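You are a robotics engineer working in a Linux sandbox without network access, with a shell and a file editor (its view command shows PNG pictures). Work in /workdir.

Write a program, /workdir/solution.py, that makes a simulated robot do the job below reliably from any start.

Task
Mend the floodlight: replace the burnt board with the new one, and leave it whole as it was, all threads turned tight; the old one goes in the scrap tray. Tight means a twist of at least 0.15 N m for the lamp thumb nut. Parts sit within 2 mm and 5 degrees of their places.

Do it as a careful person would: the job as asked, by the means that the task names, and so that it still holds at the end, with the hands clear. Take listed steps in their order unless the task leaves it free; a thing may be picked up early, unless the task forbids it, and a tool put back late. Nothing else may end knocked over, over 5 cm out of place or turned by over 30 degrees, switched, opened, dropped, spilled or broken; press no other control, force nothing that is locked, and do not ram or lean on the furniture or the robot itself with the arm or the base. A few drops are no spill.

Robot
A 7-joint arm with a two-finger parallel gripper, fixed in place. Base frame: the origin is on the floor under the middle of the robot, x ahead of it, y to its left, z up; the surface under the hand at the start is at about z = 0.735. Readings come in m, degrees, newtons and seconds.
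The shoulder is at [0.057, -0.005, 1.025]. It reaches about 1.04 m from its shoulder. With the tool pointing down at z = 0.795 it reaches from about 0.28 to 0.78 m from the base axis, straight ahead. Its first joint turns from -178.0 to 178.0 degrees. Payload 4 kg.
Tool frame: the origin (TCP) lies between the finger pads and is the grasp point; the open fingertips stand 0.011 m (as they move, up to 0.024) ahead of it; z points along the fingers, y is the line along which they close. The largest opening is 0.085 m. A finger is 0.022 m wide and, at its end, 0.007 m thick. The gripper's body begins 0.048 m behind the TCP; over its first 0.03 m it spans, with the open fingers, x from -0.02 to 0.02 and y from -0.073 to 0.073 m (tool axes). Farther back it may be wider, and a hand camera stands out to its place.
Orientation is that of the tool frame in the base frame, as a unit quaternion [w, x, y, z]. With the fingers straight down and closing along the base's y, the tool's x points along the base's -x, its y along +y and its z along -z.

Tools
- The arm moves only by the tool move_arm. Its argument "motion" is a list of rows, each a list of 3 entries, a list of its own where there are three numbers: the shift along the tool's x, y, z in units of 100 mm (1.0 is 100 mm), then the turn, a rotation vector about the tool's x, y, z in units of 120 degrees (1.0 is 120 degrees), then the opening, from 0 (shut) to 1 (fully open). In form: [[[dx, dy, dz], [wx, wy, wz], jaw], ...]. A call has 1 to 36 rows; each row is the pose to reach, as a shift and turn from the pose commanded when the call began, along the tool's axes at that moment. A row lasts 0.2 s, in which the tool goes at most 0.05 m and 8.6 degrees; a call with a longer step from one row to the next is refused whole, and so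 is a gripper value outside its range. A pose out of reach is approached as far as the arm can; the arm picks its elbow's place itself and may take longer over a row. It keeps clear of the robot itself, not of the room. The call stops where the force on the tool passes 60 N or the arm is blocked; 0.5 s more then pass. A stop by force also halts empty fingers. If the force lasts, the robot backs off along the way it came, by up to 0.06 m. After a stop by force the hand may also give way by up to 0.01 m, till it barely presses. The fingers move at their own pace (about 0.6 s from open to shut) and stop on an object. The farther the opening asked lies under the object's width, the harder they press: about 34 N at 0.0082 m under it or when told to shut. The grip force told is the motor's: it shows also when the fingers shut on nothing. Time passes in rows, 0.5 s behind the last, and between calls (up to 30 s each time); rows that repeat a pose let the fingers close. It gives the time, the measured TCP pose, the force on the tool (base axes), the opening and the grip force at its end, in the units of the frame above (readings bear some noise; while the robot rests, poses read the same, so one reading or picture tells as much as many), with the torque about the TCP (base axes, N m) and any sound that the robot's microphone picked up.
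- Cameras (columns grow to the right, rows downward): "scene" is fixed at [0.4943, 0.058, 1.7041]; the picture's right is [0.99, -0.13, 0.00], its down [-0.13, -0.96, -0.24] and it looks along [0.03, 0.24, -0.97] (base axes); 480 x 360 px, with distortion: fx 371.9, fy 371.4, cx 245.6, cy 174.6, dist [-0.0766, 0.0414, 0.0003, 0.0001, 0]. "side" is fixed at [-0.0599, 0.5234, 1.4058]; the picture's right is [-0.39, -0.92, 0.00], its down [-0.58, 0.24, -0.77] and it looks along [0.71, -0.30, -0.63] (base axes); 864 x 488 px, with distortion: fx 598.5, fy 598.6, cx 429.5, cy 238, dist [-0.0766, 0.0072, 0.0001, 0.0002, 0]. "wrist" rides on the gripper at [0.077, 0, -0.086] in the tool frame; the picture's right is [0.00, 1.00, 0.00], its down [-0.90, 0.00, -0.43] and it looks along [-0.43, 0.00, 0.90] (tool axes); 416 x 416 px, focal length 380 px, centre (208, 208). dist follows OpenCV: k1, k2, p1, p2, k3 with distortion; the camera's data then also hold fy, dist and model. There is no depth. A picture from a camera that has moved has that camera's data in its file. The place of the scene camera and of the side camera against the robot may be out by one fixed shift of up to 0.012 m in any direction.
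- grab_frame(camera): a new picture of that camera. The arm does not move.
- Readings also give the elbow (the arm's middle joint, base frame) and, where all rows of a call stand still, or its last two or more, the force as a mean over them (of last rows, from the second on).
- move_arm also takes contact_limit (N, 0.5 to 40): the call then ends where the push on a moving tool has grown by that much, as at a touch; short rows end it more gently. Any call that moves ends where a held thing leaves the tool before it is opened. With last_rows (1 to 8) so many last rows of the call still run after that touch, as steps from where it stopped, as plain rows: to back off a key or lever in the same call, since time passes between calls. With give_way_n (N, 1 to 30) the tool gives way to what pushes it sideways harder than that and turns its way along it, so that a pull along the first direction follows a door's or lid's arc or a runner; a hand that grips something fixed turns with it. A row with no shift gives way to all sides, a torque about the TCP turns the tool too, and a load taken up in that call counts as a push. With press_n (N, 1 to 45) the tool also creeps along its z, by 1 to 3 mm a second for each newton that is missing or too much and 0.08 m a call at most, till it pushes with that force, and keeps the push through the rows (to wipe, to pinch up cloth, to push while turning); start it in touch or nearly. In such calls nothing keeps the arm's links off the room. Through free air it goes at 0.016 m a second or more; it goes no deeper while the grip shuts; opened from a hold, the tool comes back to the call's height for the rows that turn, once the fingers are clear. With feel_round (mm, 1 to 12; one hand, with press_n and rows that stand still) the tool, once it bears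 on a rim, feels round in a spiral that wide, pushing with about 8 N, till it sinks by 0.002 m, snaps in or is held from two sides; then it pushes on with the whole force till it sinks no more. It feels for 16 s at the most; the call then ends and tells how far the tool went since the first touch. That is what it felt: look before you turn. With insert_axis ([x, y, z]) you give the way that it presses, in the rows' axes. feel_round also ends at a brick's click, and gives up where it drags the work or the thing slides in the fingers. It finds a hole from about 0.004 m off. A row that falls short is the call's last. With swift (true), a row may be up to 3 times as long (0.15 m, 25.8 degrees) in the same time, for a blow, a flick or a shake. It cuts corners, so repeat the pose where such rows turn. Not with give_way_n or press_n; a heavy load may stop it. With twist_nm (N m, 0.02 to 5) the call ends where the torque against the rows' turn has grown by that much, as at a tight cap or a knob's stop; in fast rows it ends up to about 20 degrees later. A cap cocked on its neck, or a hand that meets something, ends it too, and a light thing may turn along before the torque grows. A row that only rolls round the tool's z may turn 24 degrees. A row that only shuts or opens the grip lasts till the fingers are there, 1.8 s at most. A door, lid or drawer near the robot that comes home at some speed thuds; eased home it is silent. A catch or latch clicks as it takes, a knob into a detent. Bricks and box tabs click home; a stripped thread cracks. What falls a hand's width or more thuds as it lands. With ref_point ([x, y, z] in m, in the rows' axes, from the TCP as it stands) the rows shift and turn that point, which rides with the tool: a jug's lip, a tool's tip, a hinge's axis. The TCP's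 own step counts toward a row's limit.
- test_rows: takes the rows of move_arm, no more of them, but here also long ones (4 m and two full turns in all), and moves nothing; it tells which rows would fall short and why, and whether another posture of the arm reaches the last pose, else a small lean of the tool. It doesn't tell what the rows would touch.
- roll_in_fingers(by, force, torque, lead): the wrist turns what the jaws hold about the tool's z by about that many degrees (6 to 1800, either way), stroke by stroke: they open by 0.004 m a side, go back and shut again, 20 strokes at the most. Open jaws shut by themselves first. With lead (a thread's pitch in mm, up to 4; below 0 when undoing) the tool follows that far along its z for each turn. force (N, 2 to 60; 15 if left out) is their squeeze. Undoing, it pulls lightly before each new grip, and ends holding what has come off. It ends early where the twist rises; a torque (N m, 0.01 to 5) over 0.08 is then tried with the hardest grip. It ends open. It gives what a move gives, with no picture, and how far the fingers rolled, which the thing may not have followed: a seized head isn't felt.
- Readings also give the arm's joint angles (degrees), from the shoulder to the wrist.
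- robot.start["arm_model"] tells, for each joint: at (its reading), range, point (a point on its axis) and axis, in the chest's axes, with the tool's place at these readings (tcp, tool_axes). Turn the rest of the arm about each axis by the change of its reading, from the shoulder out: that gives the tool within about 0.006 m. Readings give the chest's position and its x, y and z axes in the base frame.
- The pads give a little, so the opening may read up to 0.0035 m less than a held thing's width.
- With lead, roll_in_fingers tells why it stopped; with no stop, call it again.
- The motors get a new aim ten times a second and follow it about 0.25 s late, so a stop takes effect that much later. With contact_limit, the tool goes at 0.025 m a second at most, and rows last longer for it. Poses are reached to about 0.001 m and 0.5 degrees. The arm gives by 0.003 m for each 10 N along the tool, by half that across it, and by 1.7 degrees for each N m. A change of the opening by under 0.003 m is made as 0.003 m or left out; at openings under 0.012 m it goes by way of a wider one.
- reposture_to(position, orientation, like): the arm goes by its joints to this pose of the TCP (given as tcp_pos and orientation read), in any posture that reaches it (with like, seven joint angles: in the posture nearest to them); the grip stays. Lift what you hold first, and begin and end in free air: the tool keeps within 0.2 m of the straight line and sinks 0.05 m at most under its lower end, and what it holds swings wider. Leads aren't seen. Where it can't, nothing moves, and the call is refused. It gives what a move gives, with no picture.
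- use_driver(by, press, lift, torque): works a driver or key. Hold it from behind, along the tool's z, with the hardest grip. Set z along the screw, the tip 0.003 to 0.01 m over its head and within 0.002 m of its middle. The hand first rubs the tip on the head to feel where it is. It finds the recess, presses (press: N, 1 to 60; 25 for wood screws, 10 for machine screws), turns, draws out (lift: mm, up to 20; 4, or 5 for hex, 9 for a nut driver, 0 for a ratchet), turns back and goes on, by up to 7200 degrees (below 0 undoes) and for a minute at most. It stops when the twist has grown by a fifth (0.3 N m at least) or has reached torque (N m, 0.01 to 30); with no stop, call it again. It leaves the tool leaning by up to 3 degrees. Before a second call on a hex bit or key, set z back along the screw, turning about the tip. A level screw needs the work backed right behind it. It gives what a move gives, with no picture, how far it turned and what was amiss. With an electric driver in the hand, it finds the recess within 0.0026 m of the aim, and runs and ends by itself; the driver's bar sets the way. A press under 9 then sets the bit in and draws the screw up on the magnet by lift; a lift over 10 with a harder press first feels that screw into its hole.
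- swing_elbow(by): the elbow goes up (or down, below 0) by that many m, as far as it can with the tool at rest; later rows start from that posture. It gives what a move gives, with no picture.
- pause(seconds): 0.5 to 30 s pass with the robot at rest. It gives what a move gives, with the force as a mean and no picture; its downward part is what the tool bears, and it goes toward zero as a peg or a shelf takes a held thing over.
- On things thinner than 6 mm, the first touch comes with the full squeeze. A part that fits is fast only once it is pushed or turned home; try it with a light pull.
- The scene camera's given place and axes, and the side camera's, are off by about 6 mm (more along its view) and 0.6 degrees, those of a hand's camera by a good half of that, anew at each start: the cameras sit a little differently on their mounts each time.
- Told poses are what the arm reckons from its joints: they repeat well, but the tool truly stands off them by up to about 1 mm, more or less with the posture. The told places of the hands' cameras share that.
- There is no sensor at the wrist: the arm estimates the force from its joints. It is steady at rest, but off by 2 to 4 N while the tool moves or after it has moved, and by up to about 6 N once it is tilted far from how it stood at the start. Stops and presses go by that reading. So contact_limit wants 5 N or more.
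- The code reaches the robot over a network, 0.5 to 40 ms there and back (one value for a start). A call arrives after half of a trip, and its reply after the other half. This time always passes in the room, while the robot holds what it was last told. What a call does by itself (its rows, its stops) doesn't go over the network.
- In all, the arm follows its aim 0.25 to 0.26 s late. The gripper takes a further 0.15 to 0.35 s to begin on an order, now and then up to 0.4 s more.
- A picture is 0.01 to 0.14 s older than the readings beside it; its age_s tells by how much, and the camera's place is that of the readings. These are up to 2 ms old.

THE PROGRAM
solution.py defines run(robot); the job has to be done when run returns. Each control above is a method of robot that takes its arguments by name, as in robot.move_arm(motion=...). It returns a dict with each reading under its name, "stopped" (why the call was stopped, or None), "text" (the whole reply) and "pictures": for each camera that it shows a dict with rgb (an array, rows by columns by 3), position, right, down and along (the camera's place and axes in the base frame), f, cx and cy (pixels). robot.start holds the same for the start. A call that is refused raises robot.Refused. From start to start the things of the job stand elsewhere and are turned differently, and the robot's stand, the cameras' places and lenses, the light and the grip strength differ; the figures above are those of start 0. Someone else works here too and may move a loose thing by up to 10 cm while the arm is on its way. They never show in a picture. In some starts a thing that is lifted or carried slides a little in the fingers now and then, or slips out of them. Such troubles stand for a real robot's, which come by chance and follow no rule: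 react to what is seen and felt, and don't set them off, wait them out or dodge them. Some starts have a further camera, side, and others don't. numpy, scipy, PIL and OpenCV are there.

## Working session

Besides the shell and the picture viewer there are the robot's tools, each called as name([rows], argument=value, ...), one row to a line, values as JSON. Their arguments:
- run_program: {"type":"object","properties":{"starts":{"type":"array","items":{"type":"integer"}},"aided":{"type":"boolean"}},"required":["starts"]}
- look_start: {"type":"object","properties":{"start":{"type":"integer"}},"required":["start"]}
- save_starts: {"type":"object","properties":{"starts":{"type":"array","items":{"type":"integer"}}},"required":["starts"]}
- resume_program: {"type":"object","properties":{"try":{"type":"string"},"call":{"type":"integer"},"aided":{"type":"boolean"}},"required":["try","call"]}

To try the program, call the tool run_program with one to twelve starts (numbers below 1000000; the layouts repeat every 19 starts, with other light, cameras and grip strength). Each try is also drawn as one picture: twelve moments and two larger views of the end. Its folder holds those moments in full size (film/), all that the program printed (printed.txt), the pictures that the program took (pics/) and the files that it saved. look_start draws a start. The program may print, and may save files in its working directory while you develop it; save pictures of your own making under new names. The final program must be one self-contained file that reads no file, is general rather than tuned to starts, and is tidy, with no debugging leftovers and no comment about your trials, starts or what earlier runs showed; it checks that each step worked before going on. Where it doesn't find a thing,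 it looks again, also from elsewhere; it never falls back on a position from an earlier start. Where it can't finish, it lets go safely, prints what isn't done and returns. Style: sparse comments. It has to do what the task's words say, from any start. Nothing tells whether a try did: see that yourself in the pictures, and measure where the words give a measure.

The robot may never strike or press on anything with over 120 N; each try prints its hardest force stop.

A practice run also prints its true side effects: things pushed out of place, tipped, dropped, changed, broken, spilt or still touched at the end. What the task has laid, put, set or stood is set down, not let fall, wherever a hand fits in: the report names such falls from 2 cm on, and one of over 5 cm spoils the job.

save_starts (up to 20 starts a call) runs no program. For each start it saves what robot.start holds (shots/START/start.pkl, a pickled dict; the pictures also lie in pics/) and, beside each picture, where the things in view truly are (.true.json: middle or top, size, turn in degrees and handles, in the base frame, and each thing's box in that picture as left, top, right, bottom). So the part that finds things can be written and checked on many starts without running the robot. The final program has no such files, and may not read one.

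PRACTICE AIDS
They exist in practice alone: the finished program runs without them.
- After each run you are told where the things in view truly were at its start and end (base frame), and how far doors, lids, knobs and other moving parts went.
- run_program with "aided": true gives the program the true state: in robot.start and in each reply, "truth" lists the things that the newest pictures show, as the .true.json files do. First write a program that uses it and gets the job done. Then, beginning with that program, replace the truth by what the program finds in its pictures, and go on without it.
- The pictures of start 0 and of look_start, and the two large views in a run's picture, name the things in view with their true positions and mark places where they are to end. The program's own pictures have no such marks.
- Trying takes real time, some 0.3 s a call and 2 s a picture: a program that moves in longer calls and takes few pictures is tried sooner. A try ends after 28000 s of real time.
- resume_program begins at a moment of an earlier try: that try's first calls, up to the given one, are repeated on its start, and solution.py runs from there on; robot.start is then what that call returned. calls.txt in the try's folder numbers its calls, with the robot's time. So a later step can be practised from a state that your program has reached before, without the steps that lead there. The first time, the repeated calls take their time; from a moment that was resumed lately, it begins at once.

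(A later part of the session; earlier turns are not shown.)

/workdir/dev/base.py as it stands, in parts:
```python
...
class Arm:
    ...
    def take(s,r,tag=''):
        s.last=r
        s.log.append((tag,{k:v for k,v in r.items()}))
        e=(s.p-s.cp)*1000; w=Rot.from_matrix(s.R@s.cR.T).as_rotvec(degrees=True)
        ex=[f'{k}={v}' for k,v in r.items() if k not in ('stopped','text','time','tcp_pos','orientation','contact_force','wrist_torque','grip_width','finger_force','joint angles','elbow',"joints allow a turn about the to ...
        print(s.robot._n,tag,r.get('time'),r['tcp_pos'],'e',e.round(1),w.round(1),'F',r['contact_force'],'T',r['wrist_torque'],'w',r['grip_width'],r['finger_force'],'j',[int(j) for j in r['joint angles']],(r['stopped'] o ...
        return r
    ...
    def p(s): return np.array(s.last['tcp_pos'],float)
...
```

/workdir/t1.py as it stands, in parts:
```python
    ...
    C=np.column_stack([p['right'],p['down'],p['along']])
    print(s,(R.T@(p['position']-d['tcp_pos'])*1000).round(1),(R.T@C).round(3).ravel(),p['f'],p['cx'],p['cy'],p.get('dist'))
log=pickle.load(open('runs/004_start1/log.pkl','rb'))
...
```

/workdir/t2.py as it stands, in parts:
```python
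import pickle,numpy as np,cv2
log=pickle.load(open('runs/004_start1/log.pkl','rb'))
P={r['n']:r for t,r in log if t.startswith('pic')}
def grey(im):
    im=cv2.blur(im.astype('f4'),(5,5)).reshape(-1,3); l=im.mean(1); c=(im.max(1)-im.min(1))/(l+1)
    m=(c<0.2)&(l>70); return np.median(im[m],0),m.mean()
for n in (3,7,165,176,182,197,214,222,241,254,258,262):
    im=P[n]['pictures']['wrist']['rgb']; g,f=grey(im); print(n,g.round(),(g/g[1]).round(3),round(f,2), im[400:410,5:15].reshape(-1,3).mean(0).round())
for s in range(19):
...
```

View /workdir/v/m.png

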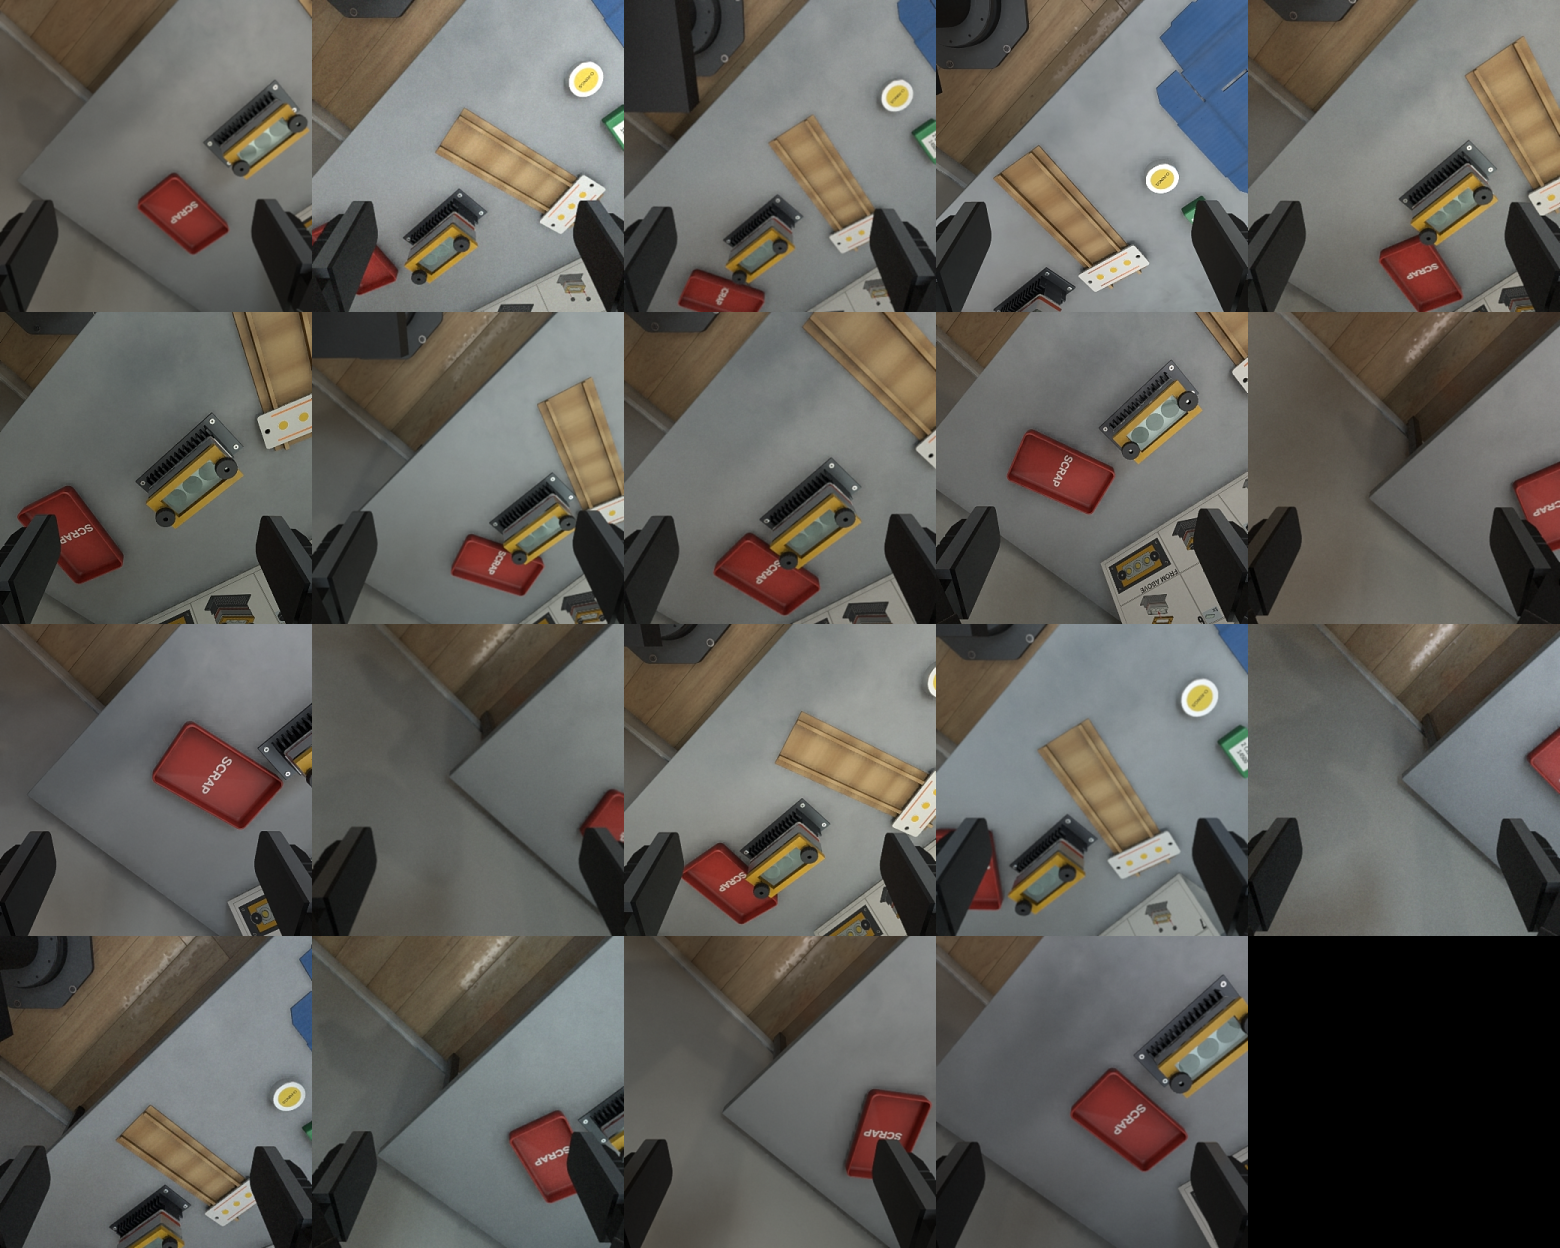

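```bash
cd /workdir; mkdir -p src; cat > src/1_geometry.py <<'E'
"""Replace the burnt board of a floodlight with the new one."""
from dataclasses import dataclass

import cv2
import numpy as np
from scipy.spatial.transform import Rotation

MM = 0.001
UP = np.array([0.0, 0.0, 1.0])
TABLE_ABOUT = 0.735

# Heights over the table.
SINK_TOP = 38 * MM
FRAME_TOP = 80 * MM
STUD_TOP = 88 * MM
RACK_FLOOR = 5 * MM
RACK_TOP = 12 * MM
TRAY_FLOOR = 4 * MM
TRAY_RIM = 24 * MM

STUD_OFFSET = 50 * MM
PITCH = 1 * MM


class Trouble(Exception):
    """A step that can't be completed."""


# ---------------------------------------------------------------- geometry

class Pose:
    def __init__(self, p=(0, 0, 0), R=np.eye(3)):
        self.p = np.array(p, float)
        self.R = np.array(R, float)

    def __matmul__(self, other):
        return Pose(self.of(other.p), self.R @ other.R)

    def of(self, points):
        return np.asarray(points) @ self.R.T + self.p

    def inv(self):
        return Pose(-self.R.T @ self.p, self.R.T)

    def moved(self, shift):
        return Pose(self.p + shift, self.R)

    def at_height(self, z):
        return Pose([*self.p[:2], z], self.R)

    def nudged(self, d):
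        """Shifted by d[:3] and turned by d[3:] in its own axes."""
        return self @ Pose(d[:3], Rotation.from_rotvec(d[3:6]).as_matrix())

    @property
    def yaw(self):
        return np.degrees(np.arctan2(self.R[1, 0], self.R[0, 0]))

    @property
    def tilt(self):
        return np.degrees(np.arccos(min(1.0, abs(self.R[2, 2]))))


def turn(axis, degrees):
    return Rotation.from_rotvec(np.asarray(axis, float) * degrees, degrees=True).as_matrix()


def level(p, yaw=0.0):
    return Pose(p, turn(UP, yaw))


def wrap(degrees, period=360.0):
    return (degrees + period / 2) % period - period / 2


def unit(v):
    return v / np.maximum(np.linalg.norm(v, axis=-1, keepdims=True), 1e-12)


def gap_xy(a, b):
    return float(np.linalg.norm(a.p[:2] - b.p[:2]))


def box_corners(xs, ys, zs):
    return np.array([[x, y, z] for x in xs for y in ys for z in zs], float)


def fingertip(opening):
    """How far the fingertips stand ahead of the TCP."""
    return np.sqrt(0.05715 ** 2 - (opening / 2 - 0.006) ** 2) - 0.03285


# ---------------------------------------------------------------- the things
# Shapes are given in mm, from the middle of the top face, with x along the length.

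MARK, RIM, FOOT = 0, 1, 2


def ring(x, y, r, z=0.0, role=MARK, step=2.0):
    a = np.linspace(0, 2 * np.pi, max(12, int(2 * np.pi * r / step)), endpoint=False)
    return [(x + r * c, y + r * s, z, c, s, role) for c, s in zip(np.cos(a), np.sin(a))]


def lines(half_x, y, z=0.0, role=MARK, step=2.0):
    xs = np.linspace(-half_x, half_x, int(2 * half_x / step) + 1)
    return [(x, s * y, z, 0, s, role) for s in (-1, 1) for x in xs]


def oblong(length, width, corner, z=0.0, role=MARK, step=2.0):
    ends = lines(width / 2 - corner, length / 2, z, role, step / 1.5)
    return (lines(length / 2 - corner, width / 2, z, role, step)
            + [(y, x, z, ny, nx, role) for x, y, z, nx, ny, role in ends])


def slab(length, width, height, corner):
    return oblong(length, width, corner, 0, RIM) + oblong(length, width, corner, -height, FOOT)


def puck(x, z):
    return (ring(x, 0, 12.15, z, RIM, 1.3) + ring(x, 0, 12.15, z - 14, FOOT, 1.3)
            + ring(x, 0, 3.1, z, MARK, 1.0))


def spots(radius):
    return [e for x in (-28, 0, 28) for e in ring(x, 0, radius)]


def dots(xs, ys, z=0.0):
    return [(x, y, z) for x in xs for y in ys]


class Shape:
    """Edges and coloured places of a thing."""

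    def __init__(self, name, size, edges, colours, bodies=()):
        edges = np.array(edges, float)
        self.name = name
        self.length, self.width, self.height = np.array(size) * MM
        self.points = edges[:, :3] * MM
        self.normals = np.column_stack([edges[:, 3:5], np.zeros(len(edges))])
        self.roles = edges[:, 5]
        self.colours = {k: np.array(v, float) * MM for k, v in colours.items()}
        self.bodies = [np.array(b, float) * MM for b in bodies]
        self.round = self.length == self.width

    def corners(self, margin=0.0):
        x, y = self.length / 2 + margin, self.width / 2 + margin
        return box_corners((-x, x), (-y, y), (-self.height, 0))


def plate(name, width, height, corner, edges, colours):
    holes = ring(-50, 0, 3.8, step=1.2) + ring(50, 0, 3.8, step=1.2)
    return Shape(name, (116, width, height), slab(116, width, height, corner) + holes + edges, colours)


ALONG = range(-50, 51, 10)
WINDOW = oblong(84, 36, 1.5)
TRACKS = lines(38, 17.8, step=4) + lines(38, 20.2, step=4)
NUT_FACE = [(8 * np.cos(a), 8 * np.sin(a), 0) for a in np.arange(12) * np.pi / 6]

FRAME = plate("front frame", 56, 8, 1.5, WINDOW, {"yellow": dots(ALONG, (-23, 23))})
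PANE = plate("cover pane", 50, 6, 4, [], {"green": dots(ALONG, (-19, -9, 9, 19))})
REFLECTOR = plate("reflector block", 54, 18, 4, spots(13), {"grey": dots(ALONG, (-20, 20))})
SPACER = plate("spacer plate", 48, 7, 4, spots(9), {"red": dots(ALONG, (-17, 17))})
NEW_BOARD = plate("new board", 52, 3, 4, spots(6.4) + TRACKS,
                  {"yellow": dots((-30, -26, -2, 2, 26, 30), (-2, 2)), "grey": dots(ALONG, (-12, 12))})
BURNT_BOARD = plate("burnt board", 52, 3, 4, spots(13),
                    {"wood": dots((-32, -24, -4, 4, 24, 32), (-15.5, 15.5)),
                     "grey": dots((-53, -47, 47, 53), (-14, 14))})
NUT = Shape("thumb nut", (24.3, 24.3, 14), puck(0, 0), {"dark": NUT_FACE})
RACK = Shape("parts rest", (290, 90, 12),
             lines(143, 28, step=5) + lines(143, 34, step=5) + oblong(290, 90, 2, -7, step=5),
             {"wood": dots(range(-135, 136, 15), (-18, 0, 18), -7)})
TRAY = Shape("scrap tray", (170, 100, 24), oblong(170, 100, 9, 0, RIM, 4),
             {"red": dots((-70, -55, -40, -25, 25, 40, 55, 70), (-36, -18, 0, 18, 36), -10)})

SCREWS = [e for x in (-70, 70) for y in (-27, 27) for e in ring(x, y, 3.5, -75, step=1.2)]
STACK_BODY = [(-58, -28, -76), (58, 28, -8.5)]
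NUT_BODIES = [[(x - 10.5, -10.5, 0.5), (x + 10.5, 10.5, 13.5)] for x in (-50, 50)]
NUT_PAIR = Shape("thumb nuts", (124, 24, 14), puck(-50, 14) + puck(50, 14),
                 {"dark": [(x + dx, y, 14) for x, y, _ in NUT_FACE for dx in (-50, 50)]})
LAMP = Shape("floodlight", (154, 72, 80),
             [e for e in slab(116, 56, 8, 1.5) + WINDOW if np.hypot(abs(e[0]) - 50, e[1]) > 14]
             + puck(-50, 14) + puck(50, 14) + SCREWS,
             {"yellow": dots(ALONG, (-23, 23)), "dark": NUT_PAIR.colours["dark"] / MM},
             [STACK_BODY] + NUT_BODIES)


E
cat > src/2_vision.py <<'E'
# ---------------------------------------------------------------- vision

class View:
    """A picture with the pose of its camera."""

    def __init__(self, picture, cast=None):
        self.told = Pose(picture["position"],
                         Rotation.from_matrix(np.column_stack(
                             [picture[k] for k in ("right", "down", "along")])).as_matrix())
        self.camera = self.told
        self.focal = np.array([picture["f"], picture.get("fy", picture["f"])])
        self.centre = np.array([picture["cx"], picture["cy"]]) - 0.5
        self.dist = np.array(picture.get("dist", np.zeros(5)), float)
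        raw = np.asarray(picture["rgb"], np.float32)
        self.image = cv2.GaussianBlur(raw, (0, 0), 0.8)
        self.soft = cv2.GaussianBlur(raw, (0, 0), 1.3)
        self.clear = np.ones(raw.shape[:2], np.float32)
        step = np.linalg.norm(self.image[:, 1:] - self.image[:, :-1], axis=2)
        self.noise = float(np.median(step)) + 0.3
        pixels = self.soft[::3, ::3].reshape(-1, 3)
        plain = (np.ptp(pixels, axis=1) < 0.2 * pixels.mean(1)) & (pixels.mean(1) > 60)
        self.grey = np.median(pixels[plain] if plain.sum() > 200 else pixels, axis=0)
        self.cast = self.grey / self.grey.mean() if cast is None else cast

    def project(self, points, camera=None):
        camera = camera or self.camera
        q = (points - camera.p) @ camera.R
        xy = q[..., :2] / np.maximum(q[..., 2:], 5 * MM)
        if self.dist.any():
            k1, k2, p1, p2, k3 = self.dist
            x, y = xy[..., 0], xy[..., 1]
            r2 = np.minimum(x * x + y * y, 1.5)
            k = 1 + r2 * (k1 + r2 * (k2 + r2 * k3))
            xy = np.stack([x * k + 2 * p1 * x * y + p2 * (r2 + 2 * x * x),
                           y * k + p1 * (r2 + 2 * y * y) + 2 * p2 * x * y], -1)
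        return xy * self.focal + self.centre

    def footprint(self, z):
        """Where the rays along the picture's border meet the plane at height z."""
        h, w = self.clear.shape
        uv = np.array([(u, v) for u in (0, w / 2, w) for v in (0, h / 2, h)])
        rays = np.column_stack([(uv - self.centre) / self.focal, np.ones(len(uv))]) @ self.camera.R.T
        return self.camera.p + rays * ((z - self.camera.p[2]) / np.minimum(rays[:, 2], -0.05))[:, None]

    def hide(self, points, margin=3):
        hull = cv2.convexHull(np.round(self.project(points)).astype(np.int32))
        cv2.fillConvexPoly(self.clear, hull, 0)
        cv2.polylines(self.clear, [hull], True, 0, 2 * margin)

    def shows(self, uv):
        return sample(self.clear, uv, cv2.BORDER_CONSTANT) > 0.99

    def is_colour(self, rgb, name):
        r, g, b = np.moveaxis(rgb / self.cast + 1.0, -1, 0)
        light = (r + g + b) / 3 / self.grey.mean()
        if name == "yellow":
            return (b < 0.52 * g) & (g > 0.66 * r) & (g < 1.02 * r)
        if name == "red":
            return (g < 0.64 * r) & (b < 0.66 * r)
        if name == "wood":
            return (b > 0.45 * g) & (b < 0.88 * g) & (g > 0.66 * r) & (g < 0.93 * r)
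        if name == "green":
            return (g > 1.035 * r) & (g > 1.015 * b) & (g < 1.4 * r) & (light > 0.4)
        plain = (np.abs(r - g) < 0.13 * g + 3) & (np.abs(b - g) < 0.13 * g + 3)
        if name == "dark":
            return plain & (light < 0.68)
        return plain & (light > 0.45)


def sample(image, uv, border=cv2.BORDER_REPLICATE):
    grid = np.ascontiguousarray(uv.reshape(len(uv), -1, 2), np.float32)
    out = cv2.remap(image, grid, None, cv2.INTER_LINEAR, borderMode=border)
    return out.reshape(uv.shape[:-1] + image.shape[2:])


def behind(points, eye, body):
    """Which points the box `body` hides from the eye."""
    ray = eye - points
    ray = np.where(np.abs(ray) < 1e-9, 1e-9, ray)
    a, b = (body[0] - points) / ray, (body[1] - points) / ray
    enter, leave = np.minimum(a, b).max(1), np.maximum(a, b).min(1)
    return (enter < leave) & (enter > 0)


@dataclass
class Edges:
    points: np.ndarray
    normals: np.ndarray
    seen_at: np.ndarray
    offsets: np.ndarray
    weights: np.ndarray
    share_in_view: float


def measure_edges(view, shape, pose, reach):
    """Look across each expected edge, up to `reach` pixels, for the true one."""
    eye = pose.inv().of(view.camera.p)
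    sight = unit(eye - shape.points)
    facing = (sight * shape.normals).sum(1)
    wall_pixels = facing * shape.height * view.focal[0] / np.linalg.norm(eye)
    use = np.where(shape.roles == RIM, (facing <= 0) | (wall_pixels > 6) & (not shape.round),
                   (shape.roles == MARK) | (facing > 0))
    for body in shape.bodies:
        own = ((shape.points > body[0] - 2.5 * MM) & (shape.points < body[1] + 2.5 * MM)).all(1)
        use &= own | ~behind(shape.points, eye, body)
    points, normals = shape.points[use], shape.normals[use]
    uv = view.project(pose.of(points))
    along = unit(view.project(pose.of(points + np.cross(UP, normals) * 0.1 * MM)) - uv)
    across = along[:, ::-1] * [1, -1]
    shown = view.shows(uv + 2 * across) & view.shows(uv - 2 * across)
    if not shown.any():
        return Edges(points[shown], uv[shown], uv[shown], np.zeros(0), np.zeros(0), 0.0)
    points, uv, along, across = points[shown], uv[shown], along[shown], across[shown]
    steps = np.arange(-reach - 1, reach + 1.01, 0.5)
    line = uv[:, None] + steps[:, None] * across[:, None]
    profile = sum(sample(view.image, line + k * along[:, None]) for k in (-1.5, 0, 1.5)) / 3
    slope = np.linalg.norm(profile[:, 2:] - profile[:, :-2], axis=2)
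    left, mid, right = slope[:, :-2], slope[:, 1:-1], slope[:, 2:]
    steps = steps[2:-2]
    strength = mid ** 2 / (mid ** 2 + (2.0 * view.noise) ** 2)
    merit = ((mid >= left) & (mid >= right)) * strength * mid ** 0.35 * np.exp(-(steps / reach) ** 2)
    i = np.arange(len(points)), merit.argmax(1)
    offsets = steps[i[1]] + 0.25 * (left[i] - right[i]) / np.minimum(left[i] - 2 * mid[i] + right[i], -1e-6)
    offsets = np.clip(offsets, -reach, reach)
    weights = np.where(merit[i] > 0, strength[i], 0.0)
    return Edges(points, across, uv + offsets[:, None] * across, offsets, weights, float(shown.mean()))


def solve(misses, weights, spread, start, scale):
    """Robust least squares; `spread` tells how far each unknown may stray from zero."""
    x = start.copy()
    for _ in range(3):
        r = misses(x)
        jac = np.column_stack([(misses(x + 1e-5 * e) - r) / 1e-5 for e in np.eye(len(x))])
        w = weights / (1 + (r / scale) ** 2) ** 2 / 4.0
        x = x - np.linalg.solve(jac.T @ (jac * w[:, None]) + np.diag(spread ** -2.0),
                                jac.T @ (w * r) + x / spread ** 2)
    return x


def edge_misses(view, edges, pose, camera=None):
    return ((view.project(pose.of(edges.points), camera) - edges.seen_at) * edges.normals).sum(1)


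def freedom(xy=20.0, z=0.01, tilt=0.001, yaw=10.0):
    return np.array([xy * MM, xy * MM, z * MM, *np.radians([tilt, tilt, yaw])])


@dataclass
class Sighting:
    pose: Pose
    edges: float
    colour: float
    share_in_view: float

    @property
    def merit(self):
        return self.edges * self.colour * min(1.0, self.share_in_view / 0.7)

    def good(self, edges=0.55, share=0.55):
        return self.edges > edges and self.colour > 0.6 and self.share_in_view > share


def judge(view, shape, pose):
    edges = measure_edges(view, shape, pose, 3)
    if len(edges.points) < 10:
        return Sighting(pose, 0.0, 0.0, 0.0)
    shares = []
    for name, places in shape.colours.items():
        uv = view.project(pose.of(places))
        shown = view.shows(uv)
        shares.append(view.is_colour(sample(view.soft, uv), name)[shown].mean() if shown.any() else 0.0)
    hits = (np.abs(edges.offsets) < 1.1) & (edges.weights > 0.5)
    return Sighting(pose, float(hits.mean()), float(min(shares)), edges.share_in_view)


def fit(view, shape, pose, spread, reaches=(7, 5, 3, 2)):
    """Bring the shape's edges onto those of the picture."""
    d = np.zeros(6)
    for reach in reaches:
        edges = measure_edges(view, shape, pose.nudged(d), reach)
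        if len(edges.points) < 10:
            break
        d = solve(lambda x: edge_misses(view, edges, pose.nudged(x)), edges.weights, spread, d, reach / 2)
    return judge(view, shape, pose.nudged(d))


class TopView:
    """A picture redrawn from above, true to scale on the plane at height z."""

    def __init__(self, view, z, cell, low, high):
        self.z, self.cell, self.low = z, cell, np.asarray(low)
        x, y = np.meshgrid(np.arange(low[0], high[0], cell), np.arange(low[1], high[1], cell))
        uv = view.project(np.stack([x, y, np.full_like(x, z)], -1))
        fine = view.focal[0] * cell / (view.camera.p[2] - z)
        self.image = sample(cv2.GaussianBlur(view.image, (0, 0), max(0.1, 0.35 * fine)), uv)
        self.shown = view.shows(uv)

    def directions(self):
        """Edge directions as doubled angles; their length is near 1 on a clear edge."""
        gx, gy = (cv2.Sobel(self.image, cv2.CV_32F, *d) for d in ((1, 0), (0, 1)))
        xx, yy, xy = (gx * gx).sum(2), (gy * gy).sum(2), (gx * gy).sum(2)
        total = xx + yy + 8 * np.median((xx + yy)[self.shown]) + 100
        inner = cv2.erode(self.shown.astype(np.uint8), np.ones((3, 3), np.uint8))
        return [cv2.GaussianBlur((inner * c / total).astype(np.float32), (0, 0), 0.8)
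                for c in (xx - yy, 2 * xy)]


def correlate(field, cells, weights):
    reach = int(np.abs(cells).max()) + 1
    kernel = np.zeros((2 * reach + 1,) * 2, np.float32)
    index = np.round(cells).astype(int) + reach
    np.add.at(kernel, (index[:, 1], index[:, 0]), weights / len(cells))
    return cv2.filter2D(field, -1, kernel, borderType=cv2.BORDER_CONSTANT)


def candidates(view, shape, z, near=None, radius=1.0, yaw=None, count=4):
    """The likeliest level poses of a shape whose top is at height z."""
    seen = view.footprint(z)[:, :2]
    middle = np.zeros(2) if near is None else near[:2]
    radius += shape.length / 2
    low, high = np.maximum(seen.min(0), middle - radius), np.minimum(seen.max(0), middle + radius)
    cell = max(min(shape.length / 70, 3 * MM), 0.8 * MM, 0.8 * (view.camera.p[2] - z) / view.focal[0])
    if (high - low < 20 * cell).any():
        return []
    top = TopView(view, z, cell, low, high)
    if top.shown.sum() < 100:
        return []
    cos2, sin2 = top.directions()
    paint = {k: (view.is_colour(top.image, k) & top.shown).astype(np.float32) for k in shape.colours}
    upper = (shape.roles != FOOT) & (shape.points[:, 2] > -15 * MM)
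    step = np.degrees(3.5 * cell / shape.length)
    yaws = [0.0] if shape.round else np.arange(0, 180, step) if yaw is None else yaw + np.arange(-9, 10, step)
    best, best_yaw = np.zeros_like(cos2), np.zeros_like(cos2)
    for a in yaws:
        R = turn(UP, a)
        cells = (shape.points[upper] @ R.T)[:, :2] / cell
        nx, ny, _ = (shape.normals[upper] @ R.T).T
        score = correlate(cos2, cells, nx * nx - ny * ny) + correlate(sin2, cells, 2 * nx * ny)
        colour = sum(correlate(paint[k], (places @ R.T)[:, :2] / cell, 1.0) for k, places in shape.colours.items())
        score = np.maximum(score, 0) * (0.15 + colour / len(paint))
        best_yaw[score > best] = a
        best = np.maximum(best, score)
    poses = []
    while len(poses) < count and best.max() > 0.06:
        row, col = np.unravel_index(best.argmax(), best.shape)
        poses.append(level([low[0] + col * cell, low[1] + row * cell, z], float(best_yaw[row, col])))
        cv2.circle(best, (int(col), int(row)), int(shape.width / 5 / cell) + 1, 0, -1)
    return poses


def detect(view, shape, heights, spread, **where):
    """Fitted sightings of a shape, the best one first."""
    found = [fit(view, shape, pose, spread) for z in heights for pose in candidates(view, shape, z, **where)]
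    return sorted(found, key=lambda s: -s.merit)


def hide_fingers(view, tool, opening, margin):
    half, tip = opening / 2, fingertip(opening)
    for side in (-1, 1):
        for x, ys, zs in ((11, (0, 7.5), (0, -39)), (13.5, (2, 14), (-4, -45)), (19, (2, 38), (-27, -50))):
            corners = box_corners((-x * MM, x * MM), side * (half + np.array(ys) * MM), tip + np.array(zs) * MM)
            view.hide(tool.of(corners), margin)


def calibrate(views, lamp):
    """The hand camera's mount error and the lamp's pose, from views of the whole lamp."""
    spread = np.concatenate([freedom(), [6 * MM] * 3, np.radians([0.8] * 3)])
    x = np.zeros(12)
    for reach in (3, 2, 2):
        sets = []
        for view in views:
            view.camera = view.told.nudged(x[6:])
            own = fit(view, LAMP, lamp.nudged(x[:6]), freedom(z=5), (16, 10, 6, 4) if reach == 3 else (4, 3))
            sets.append((view, measure_edges(view, LAMP, own.pose, reach)))

        def misses(x):
            return np.concatenate([edge_misses(v, e, lamp.nudged(x[:6]), v.told.nudged(x[6:])) for v, e in sets])

        weights = np.concatenate([e.weights for _, e in sets])
        for scale in (20, 4, 1.5):
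            x = solve(misses, weights, spread, x, scale)
    for view in views:
        view.camera = view.told.nudged(x[6:])
    return x[6:], lamp.nudged(x[:6]), float(np.median(np.abs(misses(x))))


E
cat > vt.py <<'E'
import pickle,glob,sys,time
exec(open('src/1_geometry.py').read()+open('src/2_vision.py').read())
np.set_printoptions(suppress=True,linewidth=160)
def quatR(q): return Rotation.from_quat([q[1],q[2],q[3],q[0]]).as_matrix()
def load(run):
    log=pickle.load(open(glob.glob(f'runs/{run}*')[0]+'/log.pkl','rb'))
    return {r['n']:dict(r,tag=t[4:]) for t,r in log if t.startswith('pic')}
MOUNT=Pose([0.07717,0.00002,-0.08532],Rotation.from_euler('xyz',[-25.46,-0.02,89.91],degrees=True).as_matrix())
def mk(r,corr=np.zeros(6),margin=3,cast=np.array([0.972,1.012,1.016])):
    v=View(r['pictures']['wrist'],cast); v.camera=v.told.nudged(corr); v.tool=v.told@MOUNT.inv()
    hide_fingers(v,v.tool,r['state']['grip_width'],margin); return v
def draw(v,items,sc=2,txt=''):
    im=cv2.resize(np.clip(v.image*(0.6+0.4*v.clear[...,None])+(1-v.clear[...,None])*np.array([0,0,60]),0,255).astype('u1')[:,:,::-1],None,fx=sc,fy=sc,interpolation=cv2.INTER_CUBIC)
    for sh,pose in items:
        e=measure_edges(v,sh,pose,3)
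        for q,o,w in zip(v.project(pose.of(e.points)),e.offsets,e.weights):
            cv2.circle(im,tuple(np.round((q+.5)*sc-.5).astype(int).tolist()),1 if sc>1 else 0,(0,255,0) if abs(o)<1.1 and w>.5 else (0,0,255),-1)
    cv2.putText(im,txt,(3,14),0,0.5,(0,255,255),1)
    return im
def sheet(ims,nc,f='v/m.png'):
    h=max(i.shape[0] for i in ims); w=max(i.shape[1] for i in ims)
    ims=[cv2.copyMakeBorder(i,0,h-i.shape[0],0,w-i.shape[1],0) for i in ims]
    while len(ims)%nc: ims.append(ims[0]*0)
    cv2.imwrite(f,np.vstack([np.hstack(ims[i:i+nc]) for i in range(0,len(ims),nc)]))
def fs(s): return f'{(s.pose.p*1000).round(2)} yaw {s.pose.yaw:.2f} tilt {s.pose.tilt:.1f} e{s.edges:.2f} c{s.colour:.2f} v{s.share_in_view:.2f}'
E
cat > t3.py <<'E'
from vt import *
P=load('004')
cal=[n for n in P if P[n]['tag']=='cal']
t=time.time()
v=mk(P[3],margin=10); s=detect(v,LAMP,[0.815],freedom(z=5)); print([fs(x) for x in s],time.time()-t)
vs=[mk(P[n],margin=10) for n in cal]
corr,lamp,res=calibrate(vs,s[0].pose.at_height(0.815)); print(corr[:3]*1000,np.degrees(corr[3:]),lamp.p,lamp.yaw,res,time.time()-t)
ims=[]
for n in cal+[3,23]:
    v=mk(P[n],corr); print(n,P[n]['state']['joint angles'],fs(fit(v,LAMP,lamp,freedom(z=5))),'|',fs(fit(v,NUT_PAIR,lamp,freedom())))
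    ims.append(draw(v,[(LAMP,lamp)],1.5))
pickle.dump(corr,open('corr004.pkl','wb'))
sheet(ims,3)
E
python3 t3.py
```

```text
['[576.95 297.92 813.29] yaw 135.30 tilt 0.0 e0.83 c1.00 v1.00', '[563.24 311.52 812.84] yaw 135.34 tilt 0.0 e0.52 c0.25 v1.00', '[589.09 285.88 812.53] yaw 135.30 tilt 0.0 e0.49 c0.25 v1.00', '[600.04 274.95 812.88] yaw 134.97 tilt 0.0 e0.39 c0.00 v1.00'] 0.9468948841094971
[-2.44556776  1.41101276 -1.22125912] [-0.17653549 -0.3098163   0.2408675 ] [0.57561043 0.2937475  0.81500001] 135.05929347801856 0.3438233247960793 1.4508848190307617
5 [35.2, 43.9, 12.2, 62.9, -8.9, 73.8, 111.1] [575.62 293.93 815.52] yaw 135.05 tilt 0.0 e0.85 c1.00 v1.00 | [575.92 293.69 815.  ] yaw 135.01 tilt 0.0 e0.65 c1.00 v1.00
7 [34.8, 47.2, 11.0, 68.0, -8.9, 65.5, 111.4] [575.62 293.78 815.09] yaw 135.03 tilt 0.0 e0.80 c1.00 v1.00 | [575.78 293.68 815.  ] yaw 134.99 tilt 0.0 e0.59 c1.00 v1.00
9 [59.1, 63.7, 74.6, 69.3, -60.1, 86.1, 50.1] [575.55 293.69 814.67] yaw 135.11 tilt 0.0 e0.89 c0.91 v0.97 | [575.67 293.85 815.  ] yaw 135.10 tilt 0.0 e0.80 c1.00 v0.93
11 [60.4, 69.7, 86.4, 69.3, -69.7, 93.8, -36.3] [575.61 293.81 815.05] yaw 135.04 tilt 0.0 e0.83 c0.68 v1.00 | [575.55 293.87 815.  ] yaw 135.03 tilt 0.0 e0.69 c1.00 v1.00
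13 [59.3, 65.1, 88.2, 64.1, -66.6, 99.0, -38.6] [575.66 293.71 815.07] yaw 135.05 tilt 0.0 e0.78 c0.59 v1.00 | [575.62 293.81 815.  ] yaw 135.01 tilt 0.0 e0.72 c1.00 v1.00
15 [40.9, 45.1, 24.5, 62.6, -17.5, 75.7, 26.9] [575.81 293.5  815.26] yaw 135.03 tilt 0.0 e0.88 c0.95 v1.00 | [575.76 293.41 815.  ] yaw 134.99 tilt 0.0 e0.73 c1.00 v1.00
17 [10.9, 51.0, -44.6, 61.2, 33.8, 79.5, 85.6] [575.26 293.69 815.02] yaw 135.05 tilt 0.0 e0.84 c1.00 v1.00 | [575.36 293.69 815.  ] yaw 135.01 tilt 0.0 e0.65 c1.00 v1.00
3 [34.5, 41.8, 11.7, 53.6, -7.9, 85.1, 109.9] [575.52 294.02 815.06] yaw 135.02 tilt 0.0 e0.85 c1.00 v1.00 | [575.8  293.81 815.  ] yaw 134.97 tilt 0.0 e0.74 c1.00 v1.00
23 [14.9, 52.7, -42.0, 69.5, 34.6, 70.2, 78.3] [575.7  293.77 815.05] yaw 135.05 tilt 0.0 e0.85 c1.00 v0.80 | [575.77 293.77 815.  ] yaw 135.10 tilt 0.0 e0.76 c1.00 v0.84
```

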